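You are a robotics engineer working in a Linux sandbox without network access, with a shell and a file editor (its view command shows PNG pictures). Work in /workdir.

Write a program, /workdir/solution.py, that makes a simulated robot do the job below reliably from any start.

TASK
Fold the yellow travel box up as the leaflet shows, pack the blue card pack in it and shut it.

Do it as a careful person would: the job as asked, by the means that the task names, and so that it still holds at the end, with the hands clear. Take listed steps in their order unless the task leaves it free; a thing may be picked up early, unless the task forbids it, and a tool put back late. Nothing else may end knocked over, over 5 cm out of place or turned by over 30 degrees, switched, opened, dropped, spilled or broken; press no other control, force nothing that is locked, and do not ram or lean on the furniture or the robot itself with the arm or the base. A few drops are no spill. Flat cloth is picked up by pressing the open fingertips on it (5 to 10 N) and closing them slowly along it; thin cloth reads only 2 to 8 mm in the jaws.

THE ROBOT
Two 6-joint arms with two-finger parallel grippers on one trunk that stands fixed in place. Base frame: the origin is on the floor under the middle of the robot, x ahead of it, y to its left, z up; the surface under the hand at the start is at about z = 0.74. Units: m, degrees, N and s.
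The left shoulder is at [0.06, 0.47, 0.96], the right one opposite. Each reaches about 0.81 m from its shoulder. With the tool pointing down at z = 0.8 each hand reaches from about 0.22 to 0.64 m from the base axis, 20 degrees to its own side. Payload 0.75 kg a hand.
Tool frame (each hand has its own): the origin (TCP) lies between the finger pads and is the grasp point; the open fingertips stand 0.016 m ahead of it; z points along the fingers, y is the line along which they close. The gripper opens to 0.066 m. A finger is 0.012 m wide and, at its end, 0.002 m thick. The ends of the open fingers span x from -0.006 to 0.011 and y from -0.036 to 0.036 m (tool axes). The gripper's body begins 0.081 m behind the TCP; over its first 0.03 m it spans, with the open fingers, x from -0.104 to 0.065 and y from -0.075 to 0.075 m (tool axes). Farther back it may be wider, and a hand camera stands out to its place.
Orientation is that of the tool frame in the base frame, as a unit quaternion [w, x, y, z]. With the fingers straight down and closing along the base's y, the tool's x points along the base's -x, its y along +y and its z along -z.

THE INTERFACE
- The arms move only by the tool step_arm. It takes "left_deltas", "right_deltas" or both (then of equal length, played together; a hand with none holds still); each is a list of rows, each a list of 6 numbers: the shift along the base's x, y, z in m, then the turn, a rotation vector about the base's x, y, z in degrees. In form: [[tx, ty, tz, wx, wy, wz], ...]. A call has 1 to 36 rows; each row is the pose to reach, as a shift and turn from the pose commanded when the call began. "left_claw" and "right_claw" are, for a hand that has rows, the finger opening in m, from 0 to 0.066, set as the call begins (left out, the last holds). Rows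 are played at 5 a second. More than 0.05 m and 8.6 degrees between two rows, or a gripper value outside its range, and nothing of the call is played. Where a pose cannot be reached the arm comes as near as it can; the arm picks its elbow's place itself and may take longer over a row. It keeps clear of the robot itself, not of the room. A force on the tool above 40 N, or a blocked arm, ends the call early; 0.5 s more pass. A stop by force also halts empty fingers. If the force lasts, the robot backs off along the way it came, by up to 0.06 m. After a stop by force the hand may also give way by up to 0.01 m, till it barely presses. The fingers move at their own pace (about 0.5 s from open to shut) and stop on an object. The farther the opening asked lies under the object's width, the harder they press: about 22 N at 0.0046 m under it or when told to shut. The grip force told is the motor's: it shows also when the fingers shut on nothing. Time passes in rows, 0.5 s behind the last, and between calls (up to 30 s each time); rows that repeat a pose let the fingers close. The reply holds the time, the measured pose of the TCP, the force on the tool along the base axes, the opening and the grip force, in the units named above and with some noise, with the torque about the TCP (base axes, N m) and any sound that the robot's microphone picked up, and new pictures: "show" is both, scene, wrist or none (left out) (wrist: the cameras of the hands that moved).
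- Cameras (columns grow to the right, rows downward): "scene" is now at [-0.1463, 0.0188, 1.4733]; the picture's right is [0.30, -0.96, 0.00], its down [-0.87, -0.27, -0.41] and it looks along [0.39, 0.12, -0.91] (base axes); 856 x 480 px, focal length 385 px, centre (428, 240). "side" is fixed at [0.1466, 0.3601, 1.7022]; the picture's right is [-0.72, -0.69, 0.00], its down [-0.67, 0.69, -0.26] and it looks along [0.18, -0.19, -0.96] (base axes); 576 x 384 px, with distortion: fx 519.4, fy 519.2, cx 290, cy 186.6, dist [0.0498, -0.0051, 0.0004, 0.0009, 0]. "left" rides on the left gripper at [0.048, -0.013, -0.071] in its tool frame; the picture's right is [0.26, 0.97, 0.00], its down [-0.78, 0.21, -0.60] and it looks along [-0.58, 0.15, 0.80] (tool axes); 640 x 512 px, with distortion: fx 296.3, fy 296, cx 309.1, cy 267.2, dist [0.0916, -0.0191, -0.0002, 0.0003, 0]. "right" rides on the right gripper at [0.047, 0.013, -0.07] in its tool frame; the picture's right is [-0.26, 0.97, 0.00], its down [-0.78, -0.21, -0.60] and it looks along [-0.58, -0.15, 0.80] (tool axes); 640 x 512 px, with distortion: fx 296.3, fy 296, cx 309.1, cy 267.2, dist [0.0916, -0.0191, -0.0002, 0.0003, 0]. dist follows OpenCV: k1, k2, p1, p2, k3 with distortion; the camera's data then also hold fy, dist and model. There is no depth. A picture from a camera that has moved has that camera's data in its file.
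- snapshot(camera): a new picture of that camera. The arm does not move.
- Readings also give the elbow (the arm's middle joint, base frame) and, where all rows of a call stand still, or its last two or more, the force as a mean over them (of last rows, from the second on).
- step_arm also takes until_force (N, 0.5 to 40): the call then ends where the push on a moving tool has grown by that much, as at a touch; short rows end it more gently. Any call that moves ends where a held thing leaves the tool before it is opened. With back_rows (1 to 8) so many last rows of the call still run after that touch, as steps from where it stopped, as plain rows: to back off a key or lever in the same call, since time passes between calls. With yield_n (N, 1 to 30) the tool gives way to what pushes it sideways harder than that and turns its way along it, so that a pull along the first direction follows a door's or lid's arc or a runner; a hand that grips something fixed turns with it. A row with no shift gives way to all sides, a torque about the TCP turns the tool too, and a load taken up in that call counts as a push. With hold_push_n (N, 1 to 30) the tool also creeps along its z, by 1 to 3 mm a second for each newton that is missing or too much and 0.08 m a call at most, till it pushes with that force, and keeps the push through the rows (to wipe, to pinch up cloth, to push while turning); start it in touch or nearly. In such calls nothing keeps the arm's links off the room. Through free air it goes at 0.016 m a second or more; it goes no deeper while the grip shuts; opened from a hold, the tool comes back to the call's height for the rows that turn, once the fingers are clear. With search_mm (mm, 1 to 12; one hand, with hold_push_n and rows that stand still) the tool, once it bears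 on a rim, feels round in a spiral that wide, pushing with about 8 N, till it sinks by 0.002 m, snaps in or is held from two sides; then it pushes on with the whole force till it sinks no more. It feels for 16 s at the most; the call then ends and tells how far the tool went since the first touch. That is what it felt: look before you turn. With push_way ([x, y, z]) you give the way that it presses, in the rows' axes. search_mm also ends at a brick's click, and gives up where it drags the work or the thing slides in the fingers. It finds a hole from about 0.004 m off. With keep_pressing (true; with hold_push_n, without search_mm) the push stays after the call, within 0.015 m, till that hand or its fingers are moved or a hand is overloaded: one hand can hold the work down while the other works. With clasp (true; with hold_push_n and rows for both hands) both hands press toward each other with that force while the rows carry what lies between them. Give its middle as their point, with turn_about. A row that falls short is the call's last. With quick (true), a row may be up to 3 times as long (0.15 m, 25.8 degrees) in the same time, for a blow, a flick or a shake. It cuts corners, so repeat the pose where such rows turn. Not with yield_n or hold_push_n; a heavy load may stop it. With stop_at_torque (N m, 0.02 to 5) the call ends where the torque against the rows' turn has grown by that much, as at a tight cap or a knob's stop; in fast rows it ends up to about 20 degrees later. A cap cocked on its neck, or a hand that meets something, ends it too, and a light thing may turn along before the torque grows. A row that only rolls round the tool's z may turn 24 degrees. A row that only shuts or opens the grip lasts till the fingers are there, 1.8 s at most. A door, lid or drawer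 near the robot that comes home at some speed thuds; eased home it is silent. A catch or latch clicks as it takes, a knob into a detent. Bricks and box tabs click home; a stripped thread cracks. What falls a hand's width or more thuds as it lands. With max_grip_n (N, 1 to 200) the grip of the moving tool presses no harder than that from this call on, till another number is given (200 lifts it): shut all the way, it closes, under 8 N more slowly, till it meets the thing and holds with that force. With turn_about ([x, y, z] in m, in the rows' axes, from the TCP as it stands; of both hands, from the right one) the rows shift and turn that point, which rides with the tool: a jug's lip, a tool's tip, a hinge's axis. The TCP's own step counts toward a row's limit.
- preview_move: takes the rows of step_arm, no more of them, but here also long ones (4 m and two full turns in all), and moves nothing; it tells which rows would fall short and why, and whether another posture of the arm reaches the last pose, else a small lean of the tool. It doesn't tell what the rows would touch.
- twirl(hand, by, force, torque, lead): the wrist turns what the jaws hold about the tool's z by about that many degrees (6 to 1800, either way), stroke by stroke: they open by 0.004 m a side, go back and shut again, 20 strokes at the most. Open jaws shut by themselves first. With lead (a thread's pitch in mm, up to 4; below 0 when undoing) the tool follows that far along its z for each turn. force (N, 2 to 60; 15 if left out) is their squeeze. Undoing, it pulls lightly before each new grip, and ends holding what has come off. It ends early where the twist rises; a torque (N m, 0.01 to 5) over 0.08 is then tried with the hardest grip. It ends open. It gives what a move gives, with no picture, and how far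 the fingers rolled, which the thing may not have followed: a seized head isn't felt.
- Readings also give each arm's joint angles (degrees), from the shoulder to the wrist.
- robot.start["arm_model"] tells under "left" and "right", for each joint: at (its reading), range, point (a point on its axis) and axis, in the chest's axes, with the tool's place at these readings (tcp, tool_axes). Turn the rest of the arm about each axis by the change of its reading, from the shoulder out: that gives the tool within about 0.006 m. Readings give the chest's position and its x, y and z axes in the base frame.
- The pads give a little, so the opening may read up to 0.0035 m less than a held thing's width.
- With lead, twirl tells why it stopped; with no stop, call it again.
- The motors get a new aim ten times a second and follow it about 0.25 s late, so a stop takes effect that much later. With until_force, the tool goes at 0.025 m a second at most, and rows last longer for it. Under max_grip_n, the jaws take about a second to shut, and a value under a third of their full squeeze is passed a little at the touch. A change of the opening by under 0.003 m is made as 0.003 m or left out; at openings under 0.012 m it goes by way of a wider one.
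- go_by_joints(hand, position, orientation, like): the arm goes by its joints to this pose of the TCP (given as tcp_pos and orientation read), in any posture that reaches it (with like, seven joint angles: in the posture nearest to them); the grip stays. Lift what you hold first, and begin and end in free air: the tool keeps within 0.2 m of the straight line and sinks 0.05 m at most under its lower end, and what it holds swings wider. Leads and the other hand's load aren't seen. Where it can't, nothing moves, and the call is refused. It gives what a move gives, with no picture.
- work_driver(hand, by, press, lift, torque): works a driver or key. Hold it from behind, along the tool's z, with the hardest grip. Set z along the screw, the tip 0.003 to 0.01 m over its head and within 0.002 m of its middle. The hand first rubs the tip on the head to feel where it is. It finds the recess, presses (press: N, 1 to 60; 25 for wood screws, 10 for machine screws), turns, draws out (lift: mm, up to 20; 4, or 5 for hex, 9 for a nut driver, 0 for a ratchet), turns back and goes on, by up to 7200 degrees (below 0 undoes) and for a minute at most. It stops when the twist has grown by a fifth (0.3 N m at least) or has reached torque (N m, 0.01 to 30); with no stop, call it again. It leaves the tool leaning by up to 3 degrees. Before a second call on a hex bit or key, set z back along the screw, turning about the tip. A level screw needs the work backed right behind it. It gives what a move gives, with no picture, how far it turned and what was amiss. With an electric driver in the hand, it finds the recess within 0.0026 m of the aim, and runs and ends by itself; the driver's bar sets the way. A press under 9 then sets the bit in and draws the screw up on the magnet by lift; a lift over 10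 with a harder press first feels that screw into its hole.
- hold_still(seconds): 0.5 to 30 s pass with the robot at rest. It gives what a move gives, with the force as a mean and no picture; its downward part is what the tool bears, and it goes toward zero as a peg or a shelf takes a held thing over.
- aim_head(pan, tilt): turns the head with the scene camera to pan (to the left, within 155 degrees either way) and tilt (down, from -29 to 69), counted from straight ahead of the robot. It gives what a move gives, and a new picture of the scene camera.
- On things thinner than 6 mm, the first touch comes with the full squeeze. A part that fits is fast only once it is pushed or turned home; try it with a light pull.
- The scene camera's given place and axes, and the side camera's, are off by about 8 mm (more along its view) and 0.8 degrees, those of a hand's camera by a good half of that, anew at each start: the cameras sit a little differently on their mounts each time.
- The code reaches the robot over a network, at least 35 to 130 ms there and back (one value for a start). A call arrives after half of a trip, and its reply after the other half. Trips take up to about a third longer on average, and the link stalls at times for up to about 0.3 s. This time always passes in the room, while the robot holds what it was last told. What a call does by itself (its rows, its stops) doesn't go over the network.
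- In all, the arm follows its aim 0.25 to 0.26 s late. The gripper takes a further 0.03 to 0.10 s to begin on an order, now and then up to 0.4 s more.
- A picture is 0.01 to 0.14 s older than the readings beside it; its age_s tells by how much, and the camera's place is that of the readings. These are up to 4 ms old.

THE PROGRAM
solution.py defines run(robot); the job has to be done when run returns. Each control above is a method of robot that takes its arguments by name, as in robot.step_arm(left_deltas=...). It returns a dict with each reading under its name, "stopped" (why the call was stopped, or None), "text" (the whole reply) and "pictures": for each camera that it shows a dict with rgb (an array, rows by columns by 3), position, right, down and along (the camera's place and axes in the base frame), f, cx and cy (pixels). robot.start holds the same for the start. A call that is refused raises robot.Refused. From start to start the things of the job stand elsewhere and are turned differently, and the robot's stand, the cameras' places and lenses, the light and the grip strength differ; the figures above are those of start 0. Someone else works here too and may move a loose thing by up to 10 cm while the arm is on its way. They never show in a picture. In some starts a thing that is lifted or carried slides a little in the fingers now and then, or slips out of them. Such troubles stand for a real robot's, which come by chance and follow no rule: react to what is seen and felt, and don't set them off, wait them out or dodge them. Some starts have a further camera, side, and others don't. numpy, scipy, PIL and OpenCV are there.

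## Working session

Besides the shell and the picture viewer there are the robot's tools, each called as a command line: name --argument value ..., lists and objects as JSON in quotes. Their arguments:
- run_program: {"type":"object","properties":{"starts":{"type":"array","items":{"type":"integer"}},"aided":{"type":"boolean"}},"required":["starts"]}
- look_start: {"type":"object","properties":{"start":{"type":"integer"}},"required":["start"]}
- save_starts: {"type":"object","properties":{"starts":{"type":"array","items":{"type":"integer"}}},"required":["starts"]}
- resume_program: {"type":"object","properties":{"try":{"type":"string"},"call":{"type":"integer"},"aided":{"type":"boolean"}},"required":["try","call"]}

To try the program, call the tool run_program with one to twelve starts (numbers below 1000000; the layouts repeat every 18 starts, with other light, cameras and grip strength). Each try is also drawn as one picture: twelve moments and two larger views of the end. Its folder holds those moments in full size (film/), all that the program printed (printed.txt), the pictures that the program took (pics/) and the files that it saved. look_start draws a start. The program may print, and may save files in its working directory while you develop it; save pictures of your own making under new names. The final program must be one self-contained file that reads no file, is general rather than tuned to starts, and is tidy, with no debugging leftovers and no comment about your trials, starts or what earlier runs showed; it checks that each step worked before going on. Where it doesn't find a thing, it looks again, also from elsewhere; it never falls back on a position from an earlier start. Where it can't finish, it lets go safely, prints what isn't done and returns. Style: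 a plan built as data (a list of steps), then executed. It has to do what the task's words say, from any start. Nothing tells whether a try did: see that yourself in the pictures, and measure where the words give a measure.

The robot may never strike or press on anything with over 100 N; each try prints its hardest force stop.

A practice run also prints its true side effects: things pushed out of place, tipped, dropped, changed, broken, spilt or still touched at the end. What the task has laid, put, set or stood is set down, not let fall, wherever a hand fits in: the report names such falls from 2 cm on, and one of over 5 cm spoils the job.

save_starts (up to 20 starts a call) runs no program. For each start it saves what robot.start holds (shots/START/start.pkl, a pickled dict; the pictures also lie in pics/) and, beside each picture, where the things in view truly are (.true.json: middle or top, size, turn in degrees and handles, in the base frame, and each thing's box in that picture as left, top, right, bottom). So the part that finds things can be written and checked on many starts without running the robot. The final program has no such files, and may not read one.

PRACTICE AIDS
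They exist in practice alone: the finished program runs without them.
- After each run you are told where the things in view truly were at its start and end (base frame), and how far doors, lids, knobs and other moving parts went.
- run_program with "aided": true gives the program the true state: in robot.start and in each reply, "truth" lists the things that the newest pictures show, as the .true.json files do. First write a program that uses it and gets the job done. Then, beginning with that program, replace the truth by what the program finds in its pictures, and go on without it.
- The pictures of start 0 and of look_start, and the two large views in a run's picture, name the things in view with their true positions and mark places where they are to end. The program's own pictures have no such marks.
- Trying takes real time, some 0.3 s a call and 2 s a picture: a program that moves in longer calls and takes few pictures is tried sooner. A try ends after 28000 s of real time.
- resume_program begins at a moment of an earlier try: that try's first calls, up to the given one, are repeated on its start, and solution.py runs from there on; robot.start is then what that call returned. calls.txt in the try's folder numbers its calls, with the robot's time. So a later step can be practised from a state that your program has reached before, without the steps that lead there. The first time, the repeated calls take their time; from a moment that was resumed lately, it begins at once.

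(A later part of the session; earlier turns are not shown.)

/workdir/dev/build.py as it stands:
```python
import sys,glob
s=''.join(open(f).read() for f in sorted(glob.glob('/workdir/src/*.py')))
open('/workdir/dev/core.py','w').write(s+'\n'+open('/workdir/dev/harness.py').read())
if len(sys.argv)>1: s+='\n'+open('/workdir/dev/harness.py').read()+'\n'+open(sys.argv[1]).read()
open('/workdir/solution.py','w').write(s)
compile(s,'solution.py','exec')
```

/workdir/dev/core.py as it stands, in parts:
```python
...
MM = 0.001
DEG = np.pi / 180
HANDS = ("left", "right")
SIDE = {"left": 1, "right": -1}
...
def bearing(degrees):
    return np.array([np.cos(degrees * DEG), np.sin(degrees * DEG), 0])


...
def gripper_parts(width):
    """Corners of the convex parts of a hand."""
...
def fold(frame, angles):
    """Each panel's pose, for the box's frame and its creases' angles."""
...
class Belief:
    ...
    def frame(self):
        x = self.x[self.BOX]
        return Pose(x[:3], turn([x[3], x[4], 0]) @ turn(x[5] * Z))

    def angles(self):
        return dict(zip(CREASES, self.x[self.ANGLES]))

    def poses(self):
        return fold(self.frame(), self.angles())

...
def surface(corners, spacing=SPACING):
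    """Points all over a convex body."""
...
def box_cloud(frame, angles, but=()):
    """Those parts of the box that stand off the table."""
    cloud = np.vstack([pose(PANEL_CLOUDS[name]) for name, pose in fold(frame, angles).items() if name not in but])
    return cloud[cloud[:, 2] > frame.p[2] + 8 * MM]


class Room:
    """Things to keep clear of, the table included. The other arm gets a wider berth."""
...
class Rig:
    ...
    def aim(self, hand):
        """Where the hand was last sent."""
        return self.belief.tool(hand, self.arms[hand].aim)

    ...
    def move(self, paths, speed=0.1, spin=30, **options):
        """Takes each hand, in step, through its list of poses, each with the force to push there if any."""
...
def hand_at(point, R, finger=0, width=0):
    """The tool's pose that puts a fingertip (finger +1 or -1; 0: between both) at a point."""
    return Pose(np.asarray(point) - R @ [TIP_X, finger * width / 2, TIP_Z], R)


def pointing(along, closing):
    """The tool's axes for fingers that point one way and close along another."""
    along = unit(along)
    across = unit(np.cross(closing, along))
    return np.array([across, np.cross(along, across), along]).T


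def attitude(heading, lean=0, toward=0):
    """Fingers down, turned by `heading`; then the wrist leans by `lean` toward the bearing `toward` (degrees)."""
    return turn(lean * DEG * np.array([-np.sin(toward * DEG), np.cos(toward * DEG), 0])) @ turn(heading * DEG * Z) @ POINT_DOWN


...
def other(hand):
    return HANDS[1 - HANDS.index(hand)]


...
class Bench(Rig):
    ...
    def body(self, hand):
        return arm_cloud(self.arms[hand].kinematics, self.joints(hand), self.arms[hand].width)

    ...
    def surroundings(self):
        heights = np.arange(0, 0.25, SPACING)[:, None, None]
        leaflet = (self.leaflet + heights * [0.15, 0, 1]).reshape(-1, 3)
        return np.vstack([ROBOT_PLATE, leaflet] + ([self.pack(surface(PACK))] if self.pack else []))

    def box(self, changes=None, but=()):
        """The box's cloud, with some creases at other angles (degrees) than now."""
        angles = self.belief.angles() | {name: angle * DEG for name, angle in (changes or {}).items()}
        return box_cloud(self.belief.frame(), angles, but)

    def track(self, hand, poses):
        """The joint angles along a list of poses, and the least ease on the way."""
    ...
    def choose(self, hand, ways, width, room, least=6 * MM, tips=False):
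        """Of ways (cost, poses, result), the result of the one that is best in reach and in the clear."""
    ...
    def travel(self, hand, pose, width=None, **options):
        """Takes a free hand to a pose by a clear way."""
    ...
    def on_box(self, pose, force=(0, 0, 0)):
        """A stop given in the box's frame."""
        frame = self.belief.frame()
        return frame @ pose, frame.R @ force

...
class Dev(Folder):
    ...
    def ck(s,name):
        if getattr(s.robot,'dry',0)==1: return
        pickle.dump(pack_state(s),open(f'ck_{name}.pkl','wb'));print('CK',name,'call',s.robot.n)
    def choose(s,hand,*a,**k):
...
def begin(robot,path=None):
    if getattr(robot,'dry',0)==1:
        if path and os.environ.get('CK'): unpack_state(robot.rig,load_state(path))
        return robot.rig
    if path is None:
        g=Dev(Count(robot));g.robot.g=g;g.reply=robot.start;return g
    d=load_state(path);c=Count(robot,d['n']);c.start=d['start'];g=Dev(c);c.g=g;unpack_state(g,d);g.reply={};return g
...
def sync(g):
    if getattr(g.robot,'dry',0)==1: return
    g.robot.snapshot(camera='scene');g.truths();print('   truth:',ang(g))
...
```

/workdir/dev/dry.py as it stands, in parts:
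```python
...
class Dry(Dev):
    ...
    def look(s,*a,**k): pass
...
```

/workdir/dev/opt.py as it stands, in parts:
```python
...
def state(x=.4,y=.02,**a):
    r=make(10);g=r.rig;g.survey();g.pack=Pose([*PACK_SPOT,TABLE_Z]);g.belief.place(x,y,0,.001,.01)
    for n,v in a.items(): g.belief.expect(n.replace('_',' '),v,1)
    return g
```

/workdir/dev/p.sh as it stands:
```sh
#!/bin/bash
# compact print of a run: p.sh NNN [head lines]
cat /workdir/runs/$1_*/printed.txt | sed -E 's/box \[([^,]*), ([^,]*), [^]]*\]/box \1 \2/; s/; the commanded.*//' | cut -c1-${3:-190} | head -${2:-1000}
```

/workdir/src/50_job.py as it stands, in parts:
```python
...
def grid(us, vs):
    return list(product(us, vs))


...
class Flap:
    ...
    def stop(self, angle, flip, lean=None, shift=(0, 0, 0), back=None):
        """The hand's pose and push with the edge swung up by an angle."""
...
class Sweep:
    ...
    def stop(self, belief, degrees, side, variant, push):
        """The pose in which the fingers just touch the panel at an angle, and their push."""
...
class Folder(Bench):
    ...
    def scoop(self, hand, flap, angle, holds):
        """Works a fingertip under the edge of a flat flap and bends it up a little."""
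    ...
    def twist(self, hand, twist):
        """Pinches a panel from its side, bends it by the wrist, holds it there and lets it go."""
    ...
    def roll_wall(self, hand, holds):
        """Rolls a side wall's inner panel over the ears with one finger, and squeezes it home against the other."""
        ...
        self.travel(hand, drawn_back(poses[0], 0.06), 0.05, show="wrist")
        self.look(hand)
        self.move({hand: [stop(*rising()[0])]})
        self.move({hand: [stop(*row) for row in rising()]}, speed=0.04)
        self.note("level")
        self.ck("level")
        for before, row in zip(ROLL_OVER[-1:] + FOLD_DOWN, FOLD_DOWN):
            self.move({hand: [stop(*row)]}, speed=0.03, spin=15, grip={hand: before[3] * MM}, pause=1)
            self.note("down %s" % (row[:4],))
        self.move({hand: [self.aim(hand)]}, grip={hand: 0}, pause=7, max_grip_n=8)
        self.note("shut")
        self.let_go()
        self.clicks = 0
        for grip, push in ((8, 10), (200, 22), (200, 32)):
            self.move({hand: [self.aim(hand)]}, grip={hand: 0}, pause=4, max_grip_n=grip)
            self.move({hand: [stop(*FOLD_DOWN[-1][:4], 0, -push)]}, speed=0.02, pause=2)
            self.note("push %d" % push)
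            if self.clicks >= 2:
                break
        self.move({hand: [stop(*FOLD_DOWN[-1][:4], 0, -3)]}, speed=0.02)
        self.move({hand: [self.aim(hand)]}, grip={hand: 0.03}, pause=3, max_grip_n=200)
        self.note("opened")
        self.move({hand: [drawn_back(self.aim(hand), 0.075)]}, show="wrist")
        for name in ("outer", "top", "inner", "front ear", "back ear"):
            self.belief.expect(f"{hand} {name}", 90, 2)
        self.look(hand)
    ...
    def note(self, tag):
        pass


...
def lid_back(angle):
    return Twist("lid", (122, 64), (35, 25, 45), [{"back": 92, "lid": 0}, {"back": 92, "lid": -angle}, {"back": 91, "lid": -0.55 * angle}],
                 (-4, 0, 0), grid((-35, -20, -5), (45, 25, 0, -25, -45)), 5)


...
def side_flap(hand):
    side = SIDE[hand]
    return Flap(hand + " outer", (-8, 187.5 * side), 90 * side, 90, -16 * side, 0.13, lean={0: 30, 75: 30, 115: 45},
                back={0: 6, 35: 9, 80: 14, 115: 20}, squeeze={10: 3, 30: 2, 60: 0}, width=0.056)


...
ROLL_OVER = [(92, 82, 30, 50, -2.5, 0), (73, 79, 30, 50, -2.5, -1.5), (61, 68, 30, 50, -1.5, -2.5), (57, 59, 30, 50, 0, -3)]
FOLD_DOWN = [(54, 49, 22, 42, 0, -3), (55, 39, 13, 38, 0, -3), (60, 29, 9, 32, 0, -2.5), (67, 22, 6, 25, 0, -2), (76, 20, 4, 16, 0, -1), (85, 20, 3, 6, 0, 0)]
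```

resume_program --try "048_start10" --call 221 --aided true

```text
start 10: the program ran to its end; ended at 648 s after 39 calls; force stops 0; side effects: none; picture: runs/049_start10/film.png
truly, at the start (base frame, m): yellow travel box middle [0.398, 0.168, 0.741], turned -76.0 degrees; blue card pack middle [0.419, -0.208, 0.752], turned -86.0 degrees; yellow travel box inside top [0.402, 0.169, 0.742], turned -76.0 degrees; yellow travel box left outer wall middle [0.37, 0.279, 0.741], turned to -0.0 degrees (shut 90.0, open 0.0); yellow travel box left front ear middle [0.295, 0.258, 0.741], turned to -0.0 degrees (shut 90.0, open 0.0); yellow travel box left wall top middle [0.364, 0.304, 0.741], turned to 0.0 degrees (shut 90.0, open 0.0); yellow travel box left inner wall middle [0.357, 0.329, 0.741], turned to 0.0 degrees (shut 90.0, open 0.0); yellow travel box front wall middle [0.322, 0.149, 0.741], turned to 0.0 degrees (shut 90.0, open 0.0); yellow travel box left back ear middle [0.446, 0.297, 0.741], turned to 0.0 degrees (shut 90.0, open 0.0); yellow travel box back wall middle [0.475, 0.188, 0.741], turned to -0.0 degrees (shut 90.0, open 0.0); yellow travel box right front ear middle [0.351, 0.04, 0.741], turned to -0.0 degrees (shut 90.0, open 0.0); yellow travel box left lid wing middle [0.529, 0.305, 0.741], turned to 0.0 degrees (shut 90.0, open 0.0); yellow travel box right inner wall middle [0.439, 0.008, 0.741], turned to 0.0 degrees (shut 90.0, open 0.0); yellow travel box right wall top middle [0.433, 0.033, 0.741], turned to 0.0 degrees (shut 90.0, open 0.0); yellow travel box right outer wall middle [0.427, 0.058, 0.741], turned to 0.0 degrees (shut 90.0, open 0.0); yellow travel box lid middle [0.551, 0.208, 0.741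], turned to -0.0 degrees (shut 90.0, open 0.0)
truly, at the end (base frame, m): yellow travel box middle [0.424, 0.038, 0.741], turned -97.0 degrees; blue card pack middle [0.36, -0.25, 0.752], turned -86.0 degrees; yellow travel box inside top [0.428, 0.038, 0.742], turned -97.0 degrees; yellow travel box left front ear middle [0.402, 0.13, 0.764], turned to 91.2 degrees (shut 90.0, open 0.0); yellow travel box front wall middle [0.367, 0.046, 0.764], turned to 87.2 degrees (shut 90.0, open 0.0); yellow travel box left back ear middle [0.468, 0.124, 0.764], turned to 85.4 degrees (shut 90.0, open 0.0); yellow travel box right wall top middle [0.413, -0.05, 0.788], turned to 91.2 degrees (shut 90.0, open 0.0); yellow travel box left outer wall middle [0.438, 0.152, 0.741], turned to -0.0 degrees (shut 90.0, open 0.0); yellow travel box right front ear middle [0.38, -0.045, 0.764], turned to 89.5 degrees (shut 90.0, open 0.0); yellow travel box back wall middle [0.481, 0.031, 0.765], turned to 87.0 degrees (shut 90.0, open 0.0); yellow travel box right outer wall middle [0.413, -0.052, 0.765], turned to 89.4 degrees (shut 90.0, open 0.0); yellow travel box right inner wall middle [0.413, -0.047, 0.765], turned to 89.4 degrees (shut 90.0, open 0.0); yellow travel box left wall top middle [0.442, 0.178, 0.741], turned to 0.1 degrees (shut 90.0, open 0.0); yellow travel box right lid wing middle [0.475, -0.068, 0.845], turned to 0.4 degrees (shut 90.0, open 0.0); yellow travel box left lid wing middle [0.495, 0.129, 0.846], turned to 14.4 degrees (shut 90.0, open 0.0); yellow travel box lid middle [0.487, 0.031, 0.843], turned to -2.1 degrees (shut 90.0, open 0.0)
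truly, parts that move: yellow travel box left outer wall turns from 90 (shut) to 0 (open) degrees: -0 at the start, -0 to 0.7 on the way, -0 at the end; yellow travel box left front ear turns from 90 (shut) to 0 (open) degrees: -0 at the start, -0 to 91.4 on the way, 91.2 at the end; yellow travel box left wall top turns from 90 (shut) to 0 (open) degrees: 0 at the start, 0 to 0.1 on the way, 0.1 at the end; yellow travel box left inner wall turns from 90 (shut) to 0 (open) degrees: 0 at the start, 0 to 0.1 on the way, 0.1 at the end; yellow travel box front wall turns from 90 (shut) to 0 (open) degrees: 0 at the start, 0 to 87.6 on the way, 87.2 at the end; yellow travel box left back ear turns from 90 (shut) to 0 (open) degrees: 0 at the start, 0 to 85.6 on the way, 85.4 at the end; yellow travel box back wall turns from 90 (shut) to 0 (open) degrees: -0 at the start, -0 to 91.8 on the way, 87 at the end; yellow travel box right front ear turns from 90 (shut) to 0 (open) degrees: -0 at the start, -0 to 90.3 on the way, 89.5 at the end
 45 -6 seen 69 0.78
CK level call 230
[1] down (54, 49, 22, 42): tip [-33.9 -99.9  28.7] f [-2. -3.  1.] w 50 box [0.423, 0.038, 0.741] -7 t0 back=88 front=88 lbe=86 lfe=91 rbe=90 rfe=90 ri=11 ro=90 rt=83 | bel 422 45 -6 seen 69 0.78
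[2] down (55, 39, 13, 38): tip [-35.7 -96.5  27.1] f [-0. -3.  2.] w 42 box [0.423, 0.038, 0.741] -7 t0 back=88 front=87 lbe=86 lfe=91 rbe=90 rfe=90 ri=11 ro=90 rt=100 | bel 422 45 -6 seen 69 0.78
[3] down (60, 29, 9, 32): tip [-36.1 -95.4  22.9] f [-1. -4.  3.] w 38 box [0.423, 0.038, 0.741] -7 t0 back=88 front=87 lbe=86 lfe=91 rbe=90 rfe=90 ri=23 ro=90 rt=102 | bel 422 45 -6 seen 69 0.78
[4] down (67, 22, 6, 25): tip [-37.2 -95.   19.6] f [-2. -3.  2.] w 32 box [0.423, 0.038, 0.741] -7 t0 back=88 front=87 lbe=86 lfe=91 rbe=90 rfe=90 ri=36 ro=90 rt=103 | bel 422 45 -6 seen 69 0.78
[5] down (76, 20, 4, 16): tip [-38.1 -95.2  18.9] f [-1. -2.  2.] w 26 box [0.423, 0.038, 0.741] -7 t0 back=88 front=87 lbe=86 lfe=91 rbe=90 rfe=90 ri=48 ro=90 rt=102 | bel 422 45 -6 seen 69 0.78
[6] down (85, 20, 3, 6): tip [-39.3 -84.2  21.4] f [ 1.  1. -1.] w 16 box [0.423, 0.038, 0.741] -7 t0 back=88 front=87 lbe=86 lfe=91 rbe=89 rfe=89 ri=61 ro=89 rt=101 | bel 422 45 -6 seen 69 0.78
[7] shut: tip [-39.4 -83.9  21.8] f [1. 2. 0.] w 14 box [0.423, 0.038, 0.741] -7 t0 back=88 front=87 lbe=86 lfe=91 rbe=89 rfe=89 ri=62 ro=89 rt=100 | bel 422 45 -6 seen 69 0.78
[8] push 10: tip [-38.1 -85.   21.6] f [ 2.  3. 13.] w 14 box [0.423, 0.037, 0.741] -7 t0 back=88 front=87 lbe=86 lfe=91 lw=14 rbe=89 rfe=89 ri=65 ro=89 rt=98 | bel 422 45 -6 seen 69 0.78
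[9] push 22: tip [-37.8 -86.3  22.1] f [ 3.  3. 26.] w 10 box [0.423, 0.038, 0.741] -7 t0 back=88 front=87 lbe=86 lfe=91 lo=1 lw=14 rbe=89 rfe=89 ri=85 ro=89 rt=84 | bel 422 45 -6 seen 69 0.78
  SOUND 253 heard: click, click
[10] push 32: tip [-37.5 -88.2  20. ] f [ 3.  5. 29.] w 6 box [0.424, 0.04, 0.748] -7 t4 back=87 front=87 lbe=85 lfe=91 rbe=90 rfe=90 ri=90 ro=90 rt=91 | bel 422 45 -6 seen 69 0.78
[11] opened: tip [ -36.9 -101.6   19.9] f [ 1.  0. -2.] w 30 box [0.424, 0.038, 0.741] -7 t0 back=87 front=87 lbe=85 lfe=91 lw=14 rbe=90 rfe=90 ri=89 ro=89 rt=91 | bel 422 45 -6 seen 69 0.78
[12] done: tip [ -54.2 -108.5   90.7] f [ 1.  2. -1.] w 30 box [0.424, 0.038, 0.741] -7 t0 back=87 front=87 lbe=85 lfe=91 lw=14 lid=-2 rfe=90 ri=89 ro=89 rt=91 | bel 422 46 -6 seen 121 0.69
   truth: box [0.424, 0.038, 0.741] -7 t0 back=87 front=87 lbe=85 lfe=91 lw=14 lid=-2 rfe=90 ri=89 ro=89 rt=91
CK right_down call 260
```

```bash
cd /workdir && cat > /tmp/e.py <<'EOF'
import sys;sys.path.insert(0,'dev');from sub import *
f='src/50_job.py'
sub(f,'''(76, 20, 4, 16, 0, -1), (85, 20, 3, 6, 0, 0)]''','''(76, 18, 3, 16, 0, -1), (85, 17, 0, 6, 0, 0)]''')
sub(f,'''        for grip, push in ((8, 10), (200, 22), (200, 32)):
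            self.move({hand: [self.aim(hand)]}, grip={hand: 0}, pause=4, max_grip_n=grip)
            self.move({hand: [stop(*FOLD_DOWN[-1][:4], 0, -push)]}, speed=0.02, pause=2)
            self.note("push %d" % push)
''','''        for grip, push in ((8, 10), (200, 15), (200, 22), (200, 28), (200, 32)):
            self.move({hand: [self.aim(hand)]}, grip={hand: 0}, pause=6, max_grip_n=grip)
            self.note("grip %d" % grip)
            if self.clicks >= 2:
                break
            self.move({hand: [stop(*FOLD_DOWN[-1][:4], 0, -push)]}, speed=0.02, pause=2)
            self.note("push %d" % push)
''')
sub(f,'''            self.note("down %s" % (row[:4],))
''','')
EOF
python3 /tmp/e.py
cat > dev/f5.py <<'EOF'
def run(robot):
    g=begin(robot,'049_start10/ck_right_down.pkl');sync(g)
    h='left';s=SIDE[h];holds=grid((-20,-10,0,15),-s*np.array([0,20,30,40]))
    g.twist('right',lid_back(45));sync(g);g.ck('lid_back2')
    g.scoop(h,side_flap(h),70,holds);sync(g);g.ck(h+'_up')
    g.roll_wall(h,holds);sync(g);g.ck(h+'_down')
EOF
python3 dev/build.py dev/f5.py && CK=1 python3 dev/dry.py dev/f5.py 10
```

```text
== layout 10
  chose right clear 25 cost 1.0 ease 9 along [-0.42  0.91  0.  ] x [-0.91 -0.42  0.  ]
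  chose left clear 15 cost 4.1 ease 27 tip [-5. 25.  1.] lean 15 to 160 cube 1 
   BIG ROW (np.float64(0.033702530585007155), np.float64(0.1537819594649479))
  chose left clear 24 cost 4.0 ease 31 [1]
  chose right clear 20 cost 2.7 ease 15 tip [  0. -30.   1.] lean 15 to -135 cube -1 
  chose right clear 8 cost 4.4 ease 19 tip [-20. -30.   1.] lean 23 to -90 cube 90 
   calls 52 robot time 150 cpu 19
```

resume_program --try "049_start10" --call 260 --aided true

```text
start 10: the program ran to its end; ended at 817 s after 81 calls; force stops 0; side effects: none; picture: runs/050_start10/film.png
truly, at the start (base frame, m): yellow travel box middle [0.398, 0.168, 0.741], turned -76.0 degrees; blue card pack middle [0.419, -0.208, 0.752], turned -86.0 degrees; yellow travel box inside top [0.402, 0.169, 0.742], turned -76.0 degrees; yellow travel box left outer wall middle [0.37, 0.279, 0.741], turned to -0.0 degrees (shut 90.0, open 0.0); yellow travel box left front ear middle [0.295, 0.258, 0.741], turned to -0.0 degrees (shut 90.0, open 0.0); yellow travel box left wall top middle [0.364, 0.304, 0.741], turned to 0.0 degrees (shut 90.0, open 0.0); yellow travel box left inner wall middle [0.357, 0.329, 0.741], turned to 0.0 degrees (shut 90.0, open 0.0); yellow travel box front wall middle [0.322, 0.149, 0.741], turned to 0.0 degrees (shut 90.0, open 0.0); yellow travel box left back ear middle [0.446, 0.297, 0.741], turned to 0.0 degrees (shut 90.0, open 0.0); yellow travel box back wall middle [0.475, 0.188, 0.741], turned to -0.0 degrees (shut 90.0, open 0.0); yellow travel box right front ear middle [0.351, 0.04, 0.741], turned to -0.0 degrees (shut 90.0, open 0.0); yellow travel box left lid wing middle [0.529, 0.305, 0.741], turned to 0.0 degrees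 (shut 90.0, open 0.0); yellow travel box right inner wall middle [0.439, 0.008, 0.741], turned to 0.0 degrees (shut 90.0, open 0.0); yellow travel box right wall top middle [0.433, 0.033, 0.741], turned to 0.0 degrees (shut 90.0, open 0.0); yellow travel box right outer wall middle [0.427, 0.058, 0.741], turned to 0.0 degrees (shut 90.0, open 0.0); yellow travel box lid middle [0.551, 0.208, 0.741], turned to -0.0 degrees (shut 90.0, open 0.0)
truly, at the end (base frame, m): yellow travel box middle [0.427, 0.037, 0.741], turned -98.0 degrees; blue card pack middle [0.36, -0.25, 0.752], turned -86.0 degrees; yellow travel box inside top [0.431, 0.036, 0.742], turned -98.0 degrees; yellow travel box right wall top middle [0.415, -0.051, 0.788], turned to 90.4 degrees (shut 90.0, open 0.0); yellow travel box right inner wall middle [0.416, -0.049, 0.765], turned to 88.7 degrees (shut 90.0, open 0.0); yellow travel box right front ear middle [0.383, -0.047, 0.764], turned to 89.5 degrees (shut 90.0, open 0.0); yellow travel box right outer wall middle [0.415, -0.054, 0.765], turned to 89.4 degrees (shut 90.0, open 0.0); yellow travel box front wall middle [0.371, 0.044, 0.764], turned to 87.8 degrees (shut 90.0, open 0.0); yellow travel box right back ear middle [0.447, -0.055, 0.763], turned to 89.5 degrees (shut 90.0, open 0.0); yellow travel box left wall top middle [0.439, 0.125, 0.788], turned to 82.0 degrees (shut 90.0, open 0.0); yellow travel box left front ear middle [0.407, 0.129, 0.764], turned to 89.5 degrees (shut 90.0, open 0.0); yellow travel box back wall middle [0.483, 0.029, 0.765], turned to 90.3 degrees (shut 90.0, open 0.0); yellow travel box left inner wall middle [0.439, 0.122, 0.766], turned to 97.1 degrees (shut 90.0, open 0.0); yellow travel box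 left outer wall middle [0.44, 0.127, 0.765], turned to 89.4 degrees (shut 90.0, open 0.0); yellow travel box left back ear middle [0.471, 0.12, 0.763], turned to 89.5 degrees (shut 90.0, open 0.0); yellow travel box lid middle [0.503, 0.026, 0.839], turned to -22.2 degrees (shut 90.0, open 0.0)
truly, parts that move: yellow travel box left outer wall turns from 90 (shut) to 0 (open) degrees: -0 at the start, -0 to 90.5 on the way, 89.4 at the end; yellow travel box left front ear turns from 90 (shut) to 0 (open) degrees: -0 at the start, -0 to 91.4 on the way, 89.5 at the end; yellow travel box left wall top turns from 90 (shut) to 0 (open) degrees: 0 at the start, 0 to 102.6 on the way, 82 at the end; yellow travel box left inner wall turns from 90 (shut) to 0 (open) degrees: 0 at the start, 0 to 107.9 on the way, 97.1 at the end; yellow travel box front wall turns from 90 (shut) to 0 (open) degrees: 0 at the start, 0 to 87.8 on the way, 87.8 at the end; yellow travel box left back ear turns from 90 (shut) to 0 (open) degrees: 0 at the start, 0 to 90.6 on the way, 89.5 at the end; yellow travel box back wall turns from 90 (shut) to 0 (open) degrees: -0 at the start, -0 to 91.6 on the way, 90.3 at the end; yellow travel box right front ear turns from 90 (shut) to 0 (open) degrees: -0 at the start, -0 to 90.3 on the way, 89.5 at the end
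9 rt=91 | bel 424 45 -7 seen 128 0.82
[10] push 10: tip [-38.1  84.6  16.3] f [ 4. -4.  8.] w 16 box [0.427, 0.038, 0.741] -8 t0 back=90 front=88 lbe=90 lfe=89 li=63 lo=89 lt=100 lid=-22 rbe=90 rfe=90 ri=89 ro=89 rt=91 | bel 424 45 -7 seen 128 0.82
[11] grip 200: tip [-35.6  84.5  18.5] f [ 2. -1. -2.] w 5 box [0.429, 0.033, 0.743] -8 t0 back=90 front=88 lbe=90 lfe=90 li=108 lo=90 lt=72 lid=-22 rbe=90 rfe=90 ri=89 ro=89 rt=91 | bel 424 45 -7 seen 128 0.82
[12] push 15: tip [-38.3  85.8  16.6] f [ 5. -4. 14.] w 5 box [0.427, 0.035, 0.742] -8 t1 back=90 front=88 lbe=90 lfe=90 li=107 lo=90 lt=73 lid=-22 rbe=90 rfe=90 ri=89 ro=89 rt=91 | bel 424 45 -7 seen 128 0.82
[13] grip 200: tip [-37.6  85.8  18.4] f [ 0.  1. -1.] w 5 box [0.427, 0.034, 0.742] -8 t0 back=90 front=88 lbe=90 lfe=90 li=108 lo=90 lt=72 lid=-22 rbe=90 rfe=90 ri=89 ro=89 rt=90 | bel 424 45 -7 seen 128 0.82
[14] push 22: tip [-38.2  86.1  16.3] f [ 6. -5. 22.] w 5 box [0.428, 0.035, 0.743] -7 t1 back=90 front=88 lbe=90 lfe=90 li=106 lo=90 lt=74 lid=-22 rbe=90 rfe=90 ri=89 ro=89 rt=90 | bel 424 45 -7 seen 128 0.82
[15] grip 200: tip [-37.3  86.2  18.3] f [-1.  1. -2.] w 5 box [0.428, 0.035, 0.742] -8 t0 back=90 front=88 lbe=90 lfe=90 li=107 lo=90 lt=74 lid=-22 rbe=90 rfe=90 ri=89 ro=89 rt=90 | bel 424 45 -7 seen 128 0.82
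[16] push 28: tip [-37.8  86.9  15.8] f [ 4. -4. 26.] w 5 box [0.429, 0.036, 0.743] -7 t1 back=90 front=88 lbe=90 lfe=90 li=104 lo=90 lt=76 lid=-22 rbe=90 rfe=90 ri=89 ro=89 rt=90 | bel 424 45 -7 seen 128 0.82
[17] grip 200: tip [-35.6  86.5  17.6] f [ 0. -1. -1.] w 5 box [0.43, 0.035, 0.742] -7 t1 back=90 front=88 lbe=90 lfe=90 li=103 lo=90 lt=77 lid=-22 rbe=90 rfe=90 ri=89 ro=89 rt=90 | bel 424 45 -7 seen 128 0.82
[18] push 32: tip [-38.6  87.3  15.2] f [ 5. -4. 28.] w 5 box [0.428, 0.037, 0.743] -7 t1 back=90 front=88 lbe=90 lfe=90 li=99 lo=90 lt=81 lid=-22 rbe=90 rfe=90 ri=89 ro=89 rt=90 | bel 424 45 -7 seen 128 0.82
[19] opened: tip [-36.6  87.1  17.7] f [ 0. -0. -1.] w 30 box [0.427, 0.037, 0.741] -8 t0 back=90 front=88 lbe=90 lfe=90 li=97 lo=89 lt=82 lid=-22 rbe=90 rfe=90 ri=89 ro=89 rt=90 | bel 424 45 -7 seen 128 0.82
[20] done: tip [-53.6  87.9  90.9] f [ 3. -3. -1.] w 30 box [0.427, 0.037, 0.741] -8 t0 back=90 front=88 lbe=90 lfe=90 li=97 lo=89 lt=82 lid=-22 rbe=90 rfe=90 ri=89 ro=89 rt=90 | bel 425 45 -7 seen 150 0.68
   truth: box [0.427, 0.037, 0.741] -8 t0 back=90 front=88 lbe=90 lfe=90 li=97 lo=89 lt=82 lid=-22 rbe=90 rfe=90 ri=89 ro=89 rt=90
CK left_down call 341
```

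```bash
cd /workdir && dev/p.sh 050 22 150 | cut -c1-200; cat > dev/f6.py <<'EOF'
def run(robot):
    g=begin(robot,'050_start10/ck_left_down.pkl');sync(g)
    h='left';s=SIDE[h];g.active=h
    ways=[(c,[g.belief.frame()@hand_at(np.array([-5,87.5*s,48])*MM,R)],R) for c,R in [(k*MM,attitude(hd*s,le,to*s)) for k,(hd,le,to) in enumerate([(-90,0,0),(-90,10,180),(90,0,0),(90,10,180)])]]
    R=g.choose(h,ways,0,Room(g.surroundings(),g.box(),arm=[g.body(other(h))]))
    P=lambda w,f=0:g.on_box(hand_at(np.array([-5,87.5*s,w])*MM,R),(0,0,-f))
    g.travel(h,P(90)[0],0,show='wrist');g.look(h)
    g.move({h:[P(54)]});g.note('above')
    for f in (4,8,12,16,20,25,30):
        g.move({h:[P(48,f)]},speed=.02,pause=2);g.note('press %d'%f)
    g.move({h:[P(50),P(90)]},show='wrist');g.look(h);sync(g);g.ck('left_done')
EOF
python3 dev/build.py dev/f6.py && CK=1 python3 dev/dry.py dev/f6.py 10
```

```text
   truth: box 0.424 0.038 -7 t0 back=87 front=87 lbe=85 lfe=91 lw=14 lid=-2 rfe=90 ri=89 ro=89 rt=91
  chose right clear 25 cost 1.0 ease 9 along [-0.42  0.91  0.  ] x [-0.91 -0.42  0.  ]
  chose left clear 15 cost 4.1 ease 27 tip [-5. 25.  1.] lean 15 to 160 cube 1 
[0] pinched: tip [ 58.8 -66.6  62.2] f [-2. -4.  2.] w 1 box 0.424 0.038 -7 t0 back=88 front=87 lbe=85 lfe=91 lid=-4 rbe=90 rfe=90 ri=89 ro=89 rt=91 |
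[1] bent: tip [ 63.2 -67.1  58.8] f [ 0. -2.  0.] w 1 box 0.423 0.038 -8 t0 back=92 front=87 lbe=85 lfe=91 lid=-43 rbe=90 rfe=90 ri=89 ro=90 rt=91 | b
[2] back: tip [ 59.5 -67.3  60.9] f [ 6.  2. -2.] w 1 box 0.423 0.038 -8 t0 back=91 front=87 lbe=85 lfe=91 lid=-24 rbe=90 rfe=90 ri=89 ro=90 rt=91 | b
[3] rest: tip [  95.  -135.    82.5] f [ 4.  2. -1.] w 40 box 0.423 0.038 -8 t0 back=91 front=87 lbe=85 lfe=91 lid=-23 rbe=90 rfe=90 ri=89 ro=90 rt=91
   truth: box 0.423 0.038 -8 t0 back=91 front=87 lbe=85 lfe=91 lid=-23 rbe=90 rfe=90 ri=89 ro=90 rt=91
CK lid_back2 call 278
  chose left clear 24 cost 4.0 ease 32 [1]
  chose right clear 21 cost 2.7 ease 13 tip [  0. -20.   1.] lean 15 to -135 cube -1 
[4] wedged 1.7 -4.8 1.3: tip [ -6.3 182.9   0.3] f [1. 3. 1.] w 56 box 0.425 0.037 -8 t0 back=91 front=88 lbe=85 lfe=91 li=2 lo=4 lt=2 lid=-22 rbe=90 
[5] left outer: tip [ -9.4 117.8  80.6] f [-3.  1.  1.] w 56 box 0.425 0.037 -8 t0 back=90 front=88 lbe=88 lfe=91 li=7 lo=66 lt=8 lw=14 rbe=90 rfe=90 
[6] rest 35: tip [ -9.3 195.4  65.7] f [ 4. -1. -2.] w 56 box 0.425 0.037 -8 t0 back=90 front=88 lfe=91 li=1 lo=34 lt=1 lw=14 lid=-22 rbe=90 rfe=90 ri
   truth: box 0.425 0.037 -8 t0 back=90 front=88 lfe=91 li=1 lo=34 lt=1 lw=14 lid=-22 rbe=90 rfe=90 ri=89 ro=89 rt=91
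CK left_up call 298
  chose right clear 8 cost 4.4 ease 20 tip [-20. -30.   1.] lean 23 to -90 cube 90 
[7] level: tip [-34.2 102.8  32.3] f [-3.  2.  3.] w 50 box 0.427 0.038 -8 t0 back=90 front=88 lbe=90 lfe=91 li=13 lo=90 lt=64 lw=14 rbe=90 rfe=90 ri=
CK level call 306
[8] shut: tip [-37.9  84.3  16.8] f [-2.  2.  2.] w 16 box 0.427 0.038 -8 t0 back=90 front=88 lbe=90 lfe=90 li=58 lo=90 lt=102 lw=14 rbe=90 rfe=90 ri=
[9] grip 8: tip [-37.6  84.8  16.8] f [-1.  1.  3.] w 16 box 0.427 0.038 -8 t0 back=90 front=88 lbe=90 lfe=89 li=63 lo=89 lt=100 lid=-22 rbe=90 rfe=90
[10] push 10: tip [-38.1  84.6  16.3] f [ 4. -4.  8.] w 16 box 0.427 0.038 -8 t0 back=90 front=88 lbe=90 lfe=89 li=63 lo=89 lt=100 lid=-22 rbe=90 rfe=
== layout 10
  chose left clear 25 cost 3.0 ease 35 
   calls 10 robot time 22 cpu 1
```

resume_program --try "050_start10" --call 341 --aided true

```text
start 10: the program ran to its end; ended at 836 s after 20 calls; force stops 0; side effects: none; picture: runs/051_start10/film.png
truly, at the start (base frame, m): yellow travel box middle [0.398, 0.168, 0.741], turned -76.0 degrees; blue card pack middle [0.419, -0.208, 0.752], turned -86.0 degrees; yellow travel box inside top [0.402, 0.169, 0.742], turned -76.0 degrees; yellow travel box left outer wall middle [0.37, 0.279, 0.741], turned to -0.0 degrees (shut 90.0, open 0.0); yellow travel box left front ear middle [0.295, 0.258, 0.741], turned to -0.0 degrees (shut 90.0, open 0.0); yellow travel box left wall top middle [0.364, 0.304, 0.741], turned to 0.0 degrees (shut 90.0, open 0.0); yellow travel box left inner wall middle [0.357, 0.329, 0.741], turned to 0.0 degrees (shut 90.0, open 0.0); yellow travel box front wall middle [0.322, 0.149, 0.741], turned to 0.0 degrees (shut 90.0, open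 0.0); yellow travel box left back ear middle [0.446, 0.297, 0.741], turned to 0.0 degrees (shut 90.0, open 0.0); yellow travel box back wall middle [0.475, 0.188, 0.741], turned to -0.0 degrees (shut 90.0, open 0.0); yellow travel box right front ear middle [0.351, 0.04, 0.741], turned to -0.0 degrees (shut 90.0, open 0.0); yellow travel box left lid wing middle [0.529, 0.305, 0.741], turned to 0.0 degrees (shut 90.0, open 0.0); yellow travel box right inner wall middle [0.439, 0.008, 0.741], turned to 0.0 degrees (shut 90.0, open 0.0); yellow travel box right wall top middle [0.433, 0.033, 0.741], turned to 0.0 degrees (shut 90.0, open 0.0); yellow travel box right outer wall middle [0.427, 0.058, 0.741], turned to 0.0 degrees (shut 90.0, open 0.0); yellow travel box lid middle [0.551, 0.208, 0.741], turned to -0.0 degrees (shut 90.0, open 0.0)
truly, at the end (base frame, m): yellow travel box middle [0.428, 0.037, 0.741], turned -98.0 degrees; blue card pack middle [0.36, -0.25, 0.752], turned -86.0 degrees; yellow travel box inside top [0.432, 0.037, 0.742], turned -98.0 degrees; yellow travel box right wall top middle [0.415, -0.051, 0.788], turned to 90.4 degrees (shut 90.0, open 0.0); yellow travel box right inner wall middle [0.416, -0.048, 0.765], turned to 88.7 degrees (shut 90.0, open 0.0); yellow travel box right outer wall middle [0.415, -0.053, 0.765], turned to 89.4 degrees (shut 90.0, open 0.0); yellow travel box left wall top middle [0.44, 0.125, 0.788], turned to 97.2 degrees (shut 90.0, open 0.0); yellow travel box front wall middle [0.372, 0.045, 0.764], turned to 89.4 degrees (shut 90.0, open 0.0); yellow travel box left lid wing middle [0.514, 0.125, 0.843], turned to 14.6 degrees (shut 90.0, open 0.0); yellow travel box left outer wall middle [0.44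, 0.127, 0.765], turned to 89.5 degrees (shut 90.0, open 0.0); yellow travel box left inner wall middle [0.44, 0.123, 0.764], turned to 83.2 degrees (shut 90.0, open 0.0); yellow travel box left front ear middle [0.408, 0.129, 0.763], turned to 89.5 degrees (shut 90.0, open 0.0); yellow travel box back wall middle [0.483, 0.03, 0.765], turned to 90.3 degrees (shut 90.0, open 0.0); yellow travel box lid middle [0.503, 0.027, 0.839], turned to -22.2 degrees (shut 90.0, open 0.0); yellow travel box right lid wing middle [0.49, -0.072, 0.841], turned to 0.4 degrees (shut 90.0, open 0.0); yellow travel box tuck flap middle [0.531, 0.023, 0.909], turned to 0.1 degrees (shut 90.0, open 0.0)
truly, parts that move: yellow travel box left outer wall turns from 90 (shut) to 0 (open) degrees: -0 at the start, -0 to 90.5 on the way, 89.5 at the end; yellow travel box left front ear turns from 90 (shut) to 0 (open) degrees: -0 at the start, -0 to 89.5 on the way, 89.5 at the end; yellow travel box left wall top turns from 90 (shut) to 0 (open) degrees: 0 at the start, 0 to 97.5 on the way, 97.2 at the end; yellow travel box left inner wall turns from 90 (shut) to 0 (open) degrees: 0 at the start, 0 to 107.9 on the way, 83.2 at the end; yellow travel box front wall turns from 90 (shut) to 0 (open) degrees: 0 at the start, 0 to 89.4 on the way, 89.4 at the end; yellow travel box left back ear turns from 90 (shut) to 0 (open) degrees: 0 at the start, 0 to 90.6 on the way, 89.5 at the end; yellow travel box back wall turns from 90 (shut) to 0 (open) degrees: -0 at the start, -0 to 91.6 on the way, 90.3 at the end; yellow travel box right front ear turns from 90 (shut) to 0 (open) degrees: -0 at the start, -0 to 89.5 on the way, 89.5 at the end
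   truth: box [0.427, 0.037, 0.741] -8 t0 back=90 front=88 lbe=90 li=97 lo=89 lw=15 lid=-22 rfe=90 ri=89 ro=89 rt=90
  chose left clear 25 cost 3.0 ease 35 
[0] above: tip [-4.6 88.6 54.8] f [ 1. -1.  1.] w 0 box [0.427, 0.037, 0.741] -8 t0 back=90 front=88 lbe=90 lfe=90 li=97 lo=89 lt=82 lw=15 lid=-22 rfe=90 ri=89 ro=89 rt=90 | bel 426 44 -7 seen 147 0.77
  SOUND 346 heard: click, click
[1] press 4: tip [-5.9 89.4 48.3] f [-1. -1.  7.] w 0 box [0.427, 0.037, 0.741] -8 t0 back=90 front=89 lbe=90 lfe=90 li=90 lo=90 lt=89 lw=15 lid=-22 rfe=90 ri=89 ro=89 rt=90 | bel 426 44 -7 seen 147 0.77
[2] press 8: tip [-6.  89.3 48.1] f [-1.  0. 11.] w 0 box [0.427, 0.037, 0.741] -8 t0 back=90 front=89 lbe=90 lfe=90 li=90 lo=89 lt=89 lw=15 lid=-22 rfe=90 ri=89 ro=89 rt=90 | bel 426 44 -7 seen 147 0.77
[3] press 12: tip [-6.  89.4 48.1] f [ 1. -1. 11.] w 0 box [0.427, 0.037, 0.741] -8 t0 back=90 front=89 lbe=90 lfe=90 li=90 lo=89 lt=89 lw=15 lid=-22 rfe=90 ri=89 ro=89 rt=90 | bel 426 44 -7 seen 147 0.77
[4] press 16: tip [-6.1 90.5 47.5] f [ 2. -2. 15.] w 0 box [0.427, 0.037, 0.743] -8 t1 back=90 front=89 lbe=90 lfe=90 li=90 lo=90 lt=91 lw=15 lid=-22 rfe=90 ri=89 ro=89 rt=90 | bel 426 44 -7 seen 147 0.77
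[5] press 20: tip [-6.3 91.  47.3] f [ 1.  0. 23.] w 0 box [0.427, 0.037, 0.745] -8 t2 back=90 front=89 lbe=90 lfe=90 li=87 lo=90 lt=93 lw=15 lid=-22 rfe=90 ri=89 ro=89 rt=90 | bel 426 44 -7 seen 147 0.77
[6] press 25: tip [-6.  92.9 46.8] f [ 2. -1. 29.] w 0 box [0.427, 0.037, 0.748] -8 t5 back=90 front=89 lbe=90 lfe=90 li=85 lo=90 lt=96 lw=15 lid=-22 rfe=90 ri=89 ro=89 rt=90 | bel 426 44 -7 seen 147 0.77
[7] press 30: tip [-6.  94.5 46. ] f [ 3. -2. 36.] w 0 box [0.427, 0.037, 0.751] -8 t7 back=90 front=89 lbe=90 lfe=90 li=83 lo=89 lt=98 lw=15 rfe=90 ri=89 ro=89 rt=90 | bel 426 44 -7 seen 147 0.77
   truth: box [0.428, 0.037, 0.741] -8 t0 back=90 front=89 lbe=90 lfe=90 li=83 lo=90 lt=97 lw=15 lid=-22 rfe=90 ri=89 ro=89 rt=90
CK left_done call 361
```

```bash
cd /workdir && nproc && cat > dev/w1.py <<'EOF'
from opt import *
base=dict(front=90,back=90,lid=-22)
for h in HANDS:
    for n in ('front ear','back ear','outer','top','inner'): base[f'{h} {n}'.replace(' ','_')]=90
g=state(.41,.035,**base);g.pack=None
hand='left';side=1
FULL=np.vstack([surface(p,4*MM) for p in gripper_parts(0.0016)])
res=[]
for u,d,slant,flip in product((165,178,190),(24,30),(30,40,50,60,70,80),(1,-1)):
    grip=hand_at(np.array([u,(82.8+d)*side,0])*MM,pointing(bearing(-side*(90+slant)),flip*Z))
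    cl=[];poses=[]
    for W in (0,30,60,90,110,125,135,145):
        A=g.belief.angles()|{hand+' wing':W*DEG};P=fold(g.belief.frame(),A)[hand+' wing']@grip;poses.append(P)
        cloud=box_cloud(g.belief.frame(),A,[hand+' wing'])
        cl.append(cKDTree(cloud).query(P(FULL))[0].min()*1e3)
    route,ease=g.track(hand,poses)
    res.append((min(cl[:-1]),u,d,slant,flip,np.round(cl),round(ease/DEG)))
for r in sorted(res,key=lambda r:-r[0])[:30]: print(r)
EOF
python3 dev/w1.py
```

```text
2
(np.float64(14.46093239244687), 178, 30, 30, 1, array([27., 28., 28., 28., 26., 23., 14.,  1.]), -57)
(np.float64(14.26470142561345), 165, 30, 30, 1, array([28., 28., 28., 28., 26., 23., 14.,  1.]), -57)
(np.float64(14.159196199959226), 190, 30, 30, 1, array([28., 28., 28., 28., 26., 23., 14.,  1.]), -57)
(np.float64(11.621419863166556), 190, 30, 30, -1, array([28., 28., 28., 28., 26., 23., 12.,  1.]), -57)
(np.float64(10.924486408375026), 178, 30, 30, -1, array([27., 28., 28., 28., 26., 23., 11.,  1.]), -57)
(np.float64(10.645050915520557), 165, 30, 30, -1, array([28., 28., 28., 28., 26., 23., 11.,  1.]), -57)
(np.float64(10.181529269094291), 178, 24, 30, 1, array([21., 22., 22., 22., 21., 18., 10.,  1.]), -57)
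(np.float64(9.95737585956643), 165, 24, 30, 1, array([22., 22., 22., 22., 21., 18., 10.,  1.]), -57)
(np.float64(9.872784778567189), 190, 24, 30, 1, array([22., 22., 22., 22., 21., 18., 10.,  0.]), -57)
(np.float64(8.876218270941836), 190, 30, 40, 1, array([27., 27., 27., 28., 26., 22.,  9.,  1.]), -57)
(np.float64(8.41491027025632), 190, 30, 40, -1, array([27., 27., 27., 28., 26., 22.,  8.,  1.]), -57)
(np.float64(8.053525470637748), 190, 30, 50, 1, array([26., 26., 27., 27., 25., 20.,  8.,  0.]), -57)
(np.float64(7.738887113222079), 190, 24, 30, -1, array([22., 22., 22., 22., 21., 18.,  8.,  1.]), -57)
(np.float64(6.906897350499362), 190, 30, 60, -1, array([26., 26., 26., 26., 25., 14.,  7.,  1.]), -57)
(np.float64(6.889306739839675), 178, 24, 30, -1, array([21., 22., 22., 22., 21., 18.,  7.,  1.]), -57)
(np.float64(6.857016597876066), 190, 30, 50, -1, array([26., 26., 27., 27., 25., 20.,  7.,  1.]), -57)
(np.float64(6.649397565369607), 165, 24, 30, -1, array([22., 22., 22., 22., 21., 18.,  7.,  1.]), -57)
(np.float64(6.358119046593826), 190, 24, 40, 1, array([21., 21., 21., 22., 20., 18.,  6.,  1.]), -57)
(np.float64(6.174881270934853), 178, 30, 40, 1, array([27., 27., 27., 27., 26., 22.,  6.,  1.]), -57)
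(np.float64(6.087935707235653), 165, 30, 40, 1, array([27., 27., 27., 28., 26., 22.,  6.,  0.]), -57)
(np.float64(5.612833941389737), 190, 24, 50, 1, array([20., 20., 21., 21., 19., 16.,  6.,  1.]), -57)
(np.float64(4.71451011847173), 190, 24, 40, -1, array([21., 21., 21., 22., 20., 18.,  5.,  1.]), -57)
(np.float64(4.286466395520727), 190, 30, 60, 1, array([26., 26., 26., 26., 22., 12.,  4.,  1.]), -57)
(np.float64(3.6938340446859064), 190, 24, 50, -1, array([20., 20., 21., 21., 19., 17.,  4.,  0.]), -57)
(np.float64(3.644633042550965), 190, 24, 60, -1, array([20., 20., 20., 20., 19., 10.,  4.,  1.]), -57)
(np.float64(3.4475847361374887), 165, 24, 40, 1, array([21., 21., 21., 22., 20., 18.,  3.,  0.]), -57)
(np.float64(3.444340577280076), 178, 24, 40, 1, array([21., 21., 21., 21., 20., 17.,  3.,  1.]), -57)
(np.float64(3.3904067750869324), 165, 30, 40, -1, array([27., 27., 27., 28., 26., 20.,  3.,  1.]), -57)
(np.float64(3.026560111589832), 178, 30, 40, -1, array([27., 27., 27., 27., 26., 20.,  3.,  1.]), -57)
(np.float64(2.5301138653819626), 178, 30, 50, 1, array([26., 26., 27., 27., 25., 14.,  3.,  1.]), -57)
```

```bash
cd /workdir && cat > dev/w1.py <<'EOF'
from opt import *
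base=dict(front=90,back=90,lid=-22)
for h in HANDS:
    for n in ('front ear','back ear','outer','top','inner'): base[f'{h} {n}'.replace(' ','_')]=90
FULL=np.vstack([surface(p,4*MM) for p in gripper_parts(0.0016)])
for lid in (-22,0):
  base['lid']=lid
  g=state(.41,.035,**base);g.pack=None
  for hand in HANDS:
    side=SIDE[hand]
    for u,d,slant,flip in product((190,),(30,),(30,45,60,75,90),(1,-1)):
        grip=hand_at(np.array([u,(82.8+d)*side,0])*MM,pointing(bearing(-side*(90+slant)),flip*Z))
        cl=[];poses=[];es=[]
        for W in (0,30,60,90,110,125,135):
            A=g.belief.angles()|{hand+' wing':W*DEG};P=fold(g.belief.frame(),A)[hand+' wing']@grip;poses.append(P)
            cloud=box_cloud(g.belief.frame(),A,[hand+' wing'])
            cl.append(cKDTree(cloud).query(P(FULL))[0].min()*1e3);es.append(g.track(hand,poses)[1]/DEG)
        print(lid,hand,slant,flip,np.round(cl),np.round(es))
EOF
python3 dev/w1.py
```

```text
-22 left 30 1 [28. 28. 28. 28. 26. 23. 14.] [ 26.  26. -57. -57. -57. -57. -57.]
-22 left 30 -1 [28. 28. 28. 28. 26. 23. 12.] [ 27.  27.   1.   1.   1.   1. -57.]
-22 left 45 1 [26. 27. 27. 27. 25. 22.  9.] [ 26.  26. -57. -57. -57. -57. -57.]
-22 left 45 -1 [26. 27. 27. 27. 25. 22.  7.] [ 26.  26.  25.  25.  25.  14. -57.]
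-22 left 60 1 [26. 26. 26. 26. 22. 12.  4.] [ 23.  23. -57. -57. -57. -57. -57.]
-22 left 60 -1 [26. 26. 26. 26. 25. 14.  7.] [ 22.  22.  22.  22.  22.  -2. -57.]
-22 left 75 1 [25. 25. 22. 16.  6.  1.  2.] [ 15.  15. -57. -57. -57. -57. -57.]
-22 left 75 -1 [24. 24. 23. 19.  9.  2.  2.] [ 13.  13.  13.  13.   7. -57. -57.]
-22 left 90 1 [11.  8.  5.  2.  2.  1.  1.] [-57. -57. -57. -57. -57. -57. -57.]
-22 left 90 -1 [14. 12.  9.  4.  1.  1.  1.] [-57. -57. -57. -57. -57. -57. -57.]
-22 right 30 1 [27. 28. 28. 28. 26. 23. 11.] [ 22.  22.   6.   6.   6. -57. -57.]
-22 right 30 -1 [27. 28. 28. 28. 26. 23. 13.] [ 23.  23. -57. -57. -57. -57. -57.]
-22 right 45 1 [26. 27. 27. 27. 25. 22.  8.] [ 20.  20.  20.  20.   4. -57. -57.]
-22 right 45 -1 [26. 27. 27. 27. 25. 22.  7.] [ 21.  21. -57. -57. -57. -57. -57.]
-22 right 60 1 [26. 26. 26. 26. 24. 15.  8.] [ 12.  12.  12.  12. -57. -57. -57.]
-22 right 60 -1 [26. 26. 26. 26. 23. 13.  5.] [ 14.  14. -57. -57. -57. -57. -57.]
-22 right 75 1 [24. 24. 23. 19. 11.  3.  1.] [-57. -57. -57. -57. -57. -57. -57.]
-22 right 75 -1 [25. 25. 22. 16.  7.  1.  1.] [-57. -57. -57. -57. -57. -57. -57.]
-22 right 90 1 [14. 12.  9.  4.  1.  1.  1.] [-57. -57. -57. -57. -57. -57. -57.]
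-22 right 90 -1 [11.  8.  5.  2.  1.  1.  1.] [-57. -57. -57. -57. -57. -57. -57.]
0 left 30 1 [28. 28. 28. 28. 26. 23. 14.] [ 38.  23. -57. -57. -57. -57. -57.]
0 left 30 -1 [28. 28. 28. 28. 26. 23. 12.] [ 39.  22. -57. -57. -57. -57. -57.]
0 left 45 1 [26. 27. 27. 27. 25. 22.  9.] [ 41.  11. -22. -53. -73. -88. -99.]
0 left 45 -1 [26. 27. 27. 27. 25. 22.  7.] [ 41.  11. -22. -53. -73. -88. -99.]
0 left 60 1 [26. 26. 26. 26. 22. 12.  4.] [ 42.  22. -57. -57. -57. -57. -57.]
0 left 60 -1 [26. 26. 26. 26. 25. 14.  7.] [42. 23. 19. 19. 19. 19. 19.]
0 left 75 1 [25. 25. 22. 16.  6.  1.  2.] [ 40.  22. -57. -57. -57. -57. -57.]
0 left 75 -1 [24. 24. 23. 19.  9.  2.  2.] [39. 39. 39. 39. 36. 32. 28.]
0 left 90 1 [11.  8.  5.  2.  2.  1.  1.] [ 34.  15. -57. -57. -57. -57. -57.]
0 left 90 -1 [14. 12.  9.  4.  1.  1.  1.] [33. 33. 33. 33. 32. 30. 29.]
0 right 30 1 [27. 28. 28. 28. 26. 23. 11.] [ 35.  14. -57. -57. -57. -57. -57.]
0 right 30 -1 [27. 28. 28. 28. 26. 23. 13.] [ 35.  15. -57. -57. -57. -57. -57.]
0 right 45 1 [26. 27. 27. 27. 25. 22.  8.] [ 37.   7.   7.   7.   7.   7. -57.]
0 right 45 -1 [26. 27. 27. 27. 25. 22.  7.] [ 37.   6. -57. -57. -57. -57. -57.]
0 right 60 1 [26. 26. 26. 26. 24. 15.  8.] [ 36.  25.  25.  25.  25.  15. -57.]
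0 right 60 -1 [26. 26. 26. 26. 23. 13.  5.] [ 36.  24. -57. -57. -57. -57. -57.]
0 right 75 1 [24. 24. 23. 19. 11.  3.  1.] [30. 30. 30. 30. 23. 16. -6.]
0 right 75 -1 [25. 25. 22. 16.  7.  1.  1.] [ 31.  14. -57. -57. -57. -57. -57.]
0 right 90 1 [14. 12.  9.  4.  1.  1.  1.] [20. 20. 20. 20. 17. 11.  6.]
0 right 90 -1 [11.  8.  5.  2.  1.  1.  1.] [ 22.  10. -57. -57. -57. -57. -57.]
```

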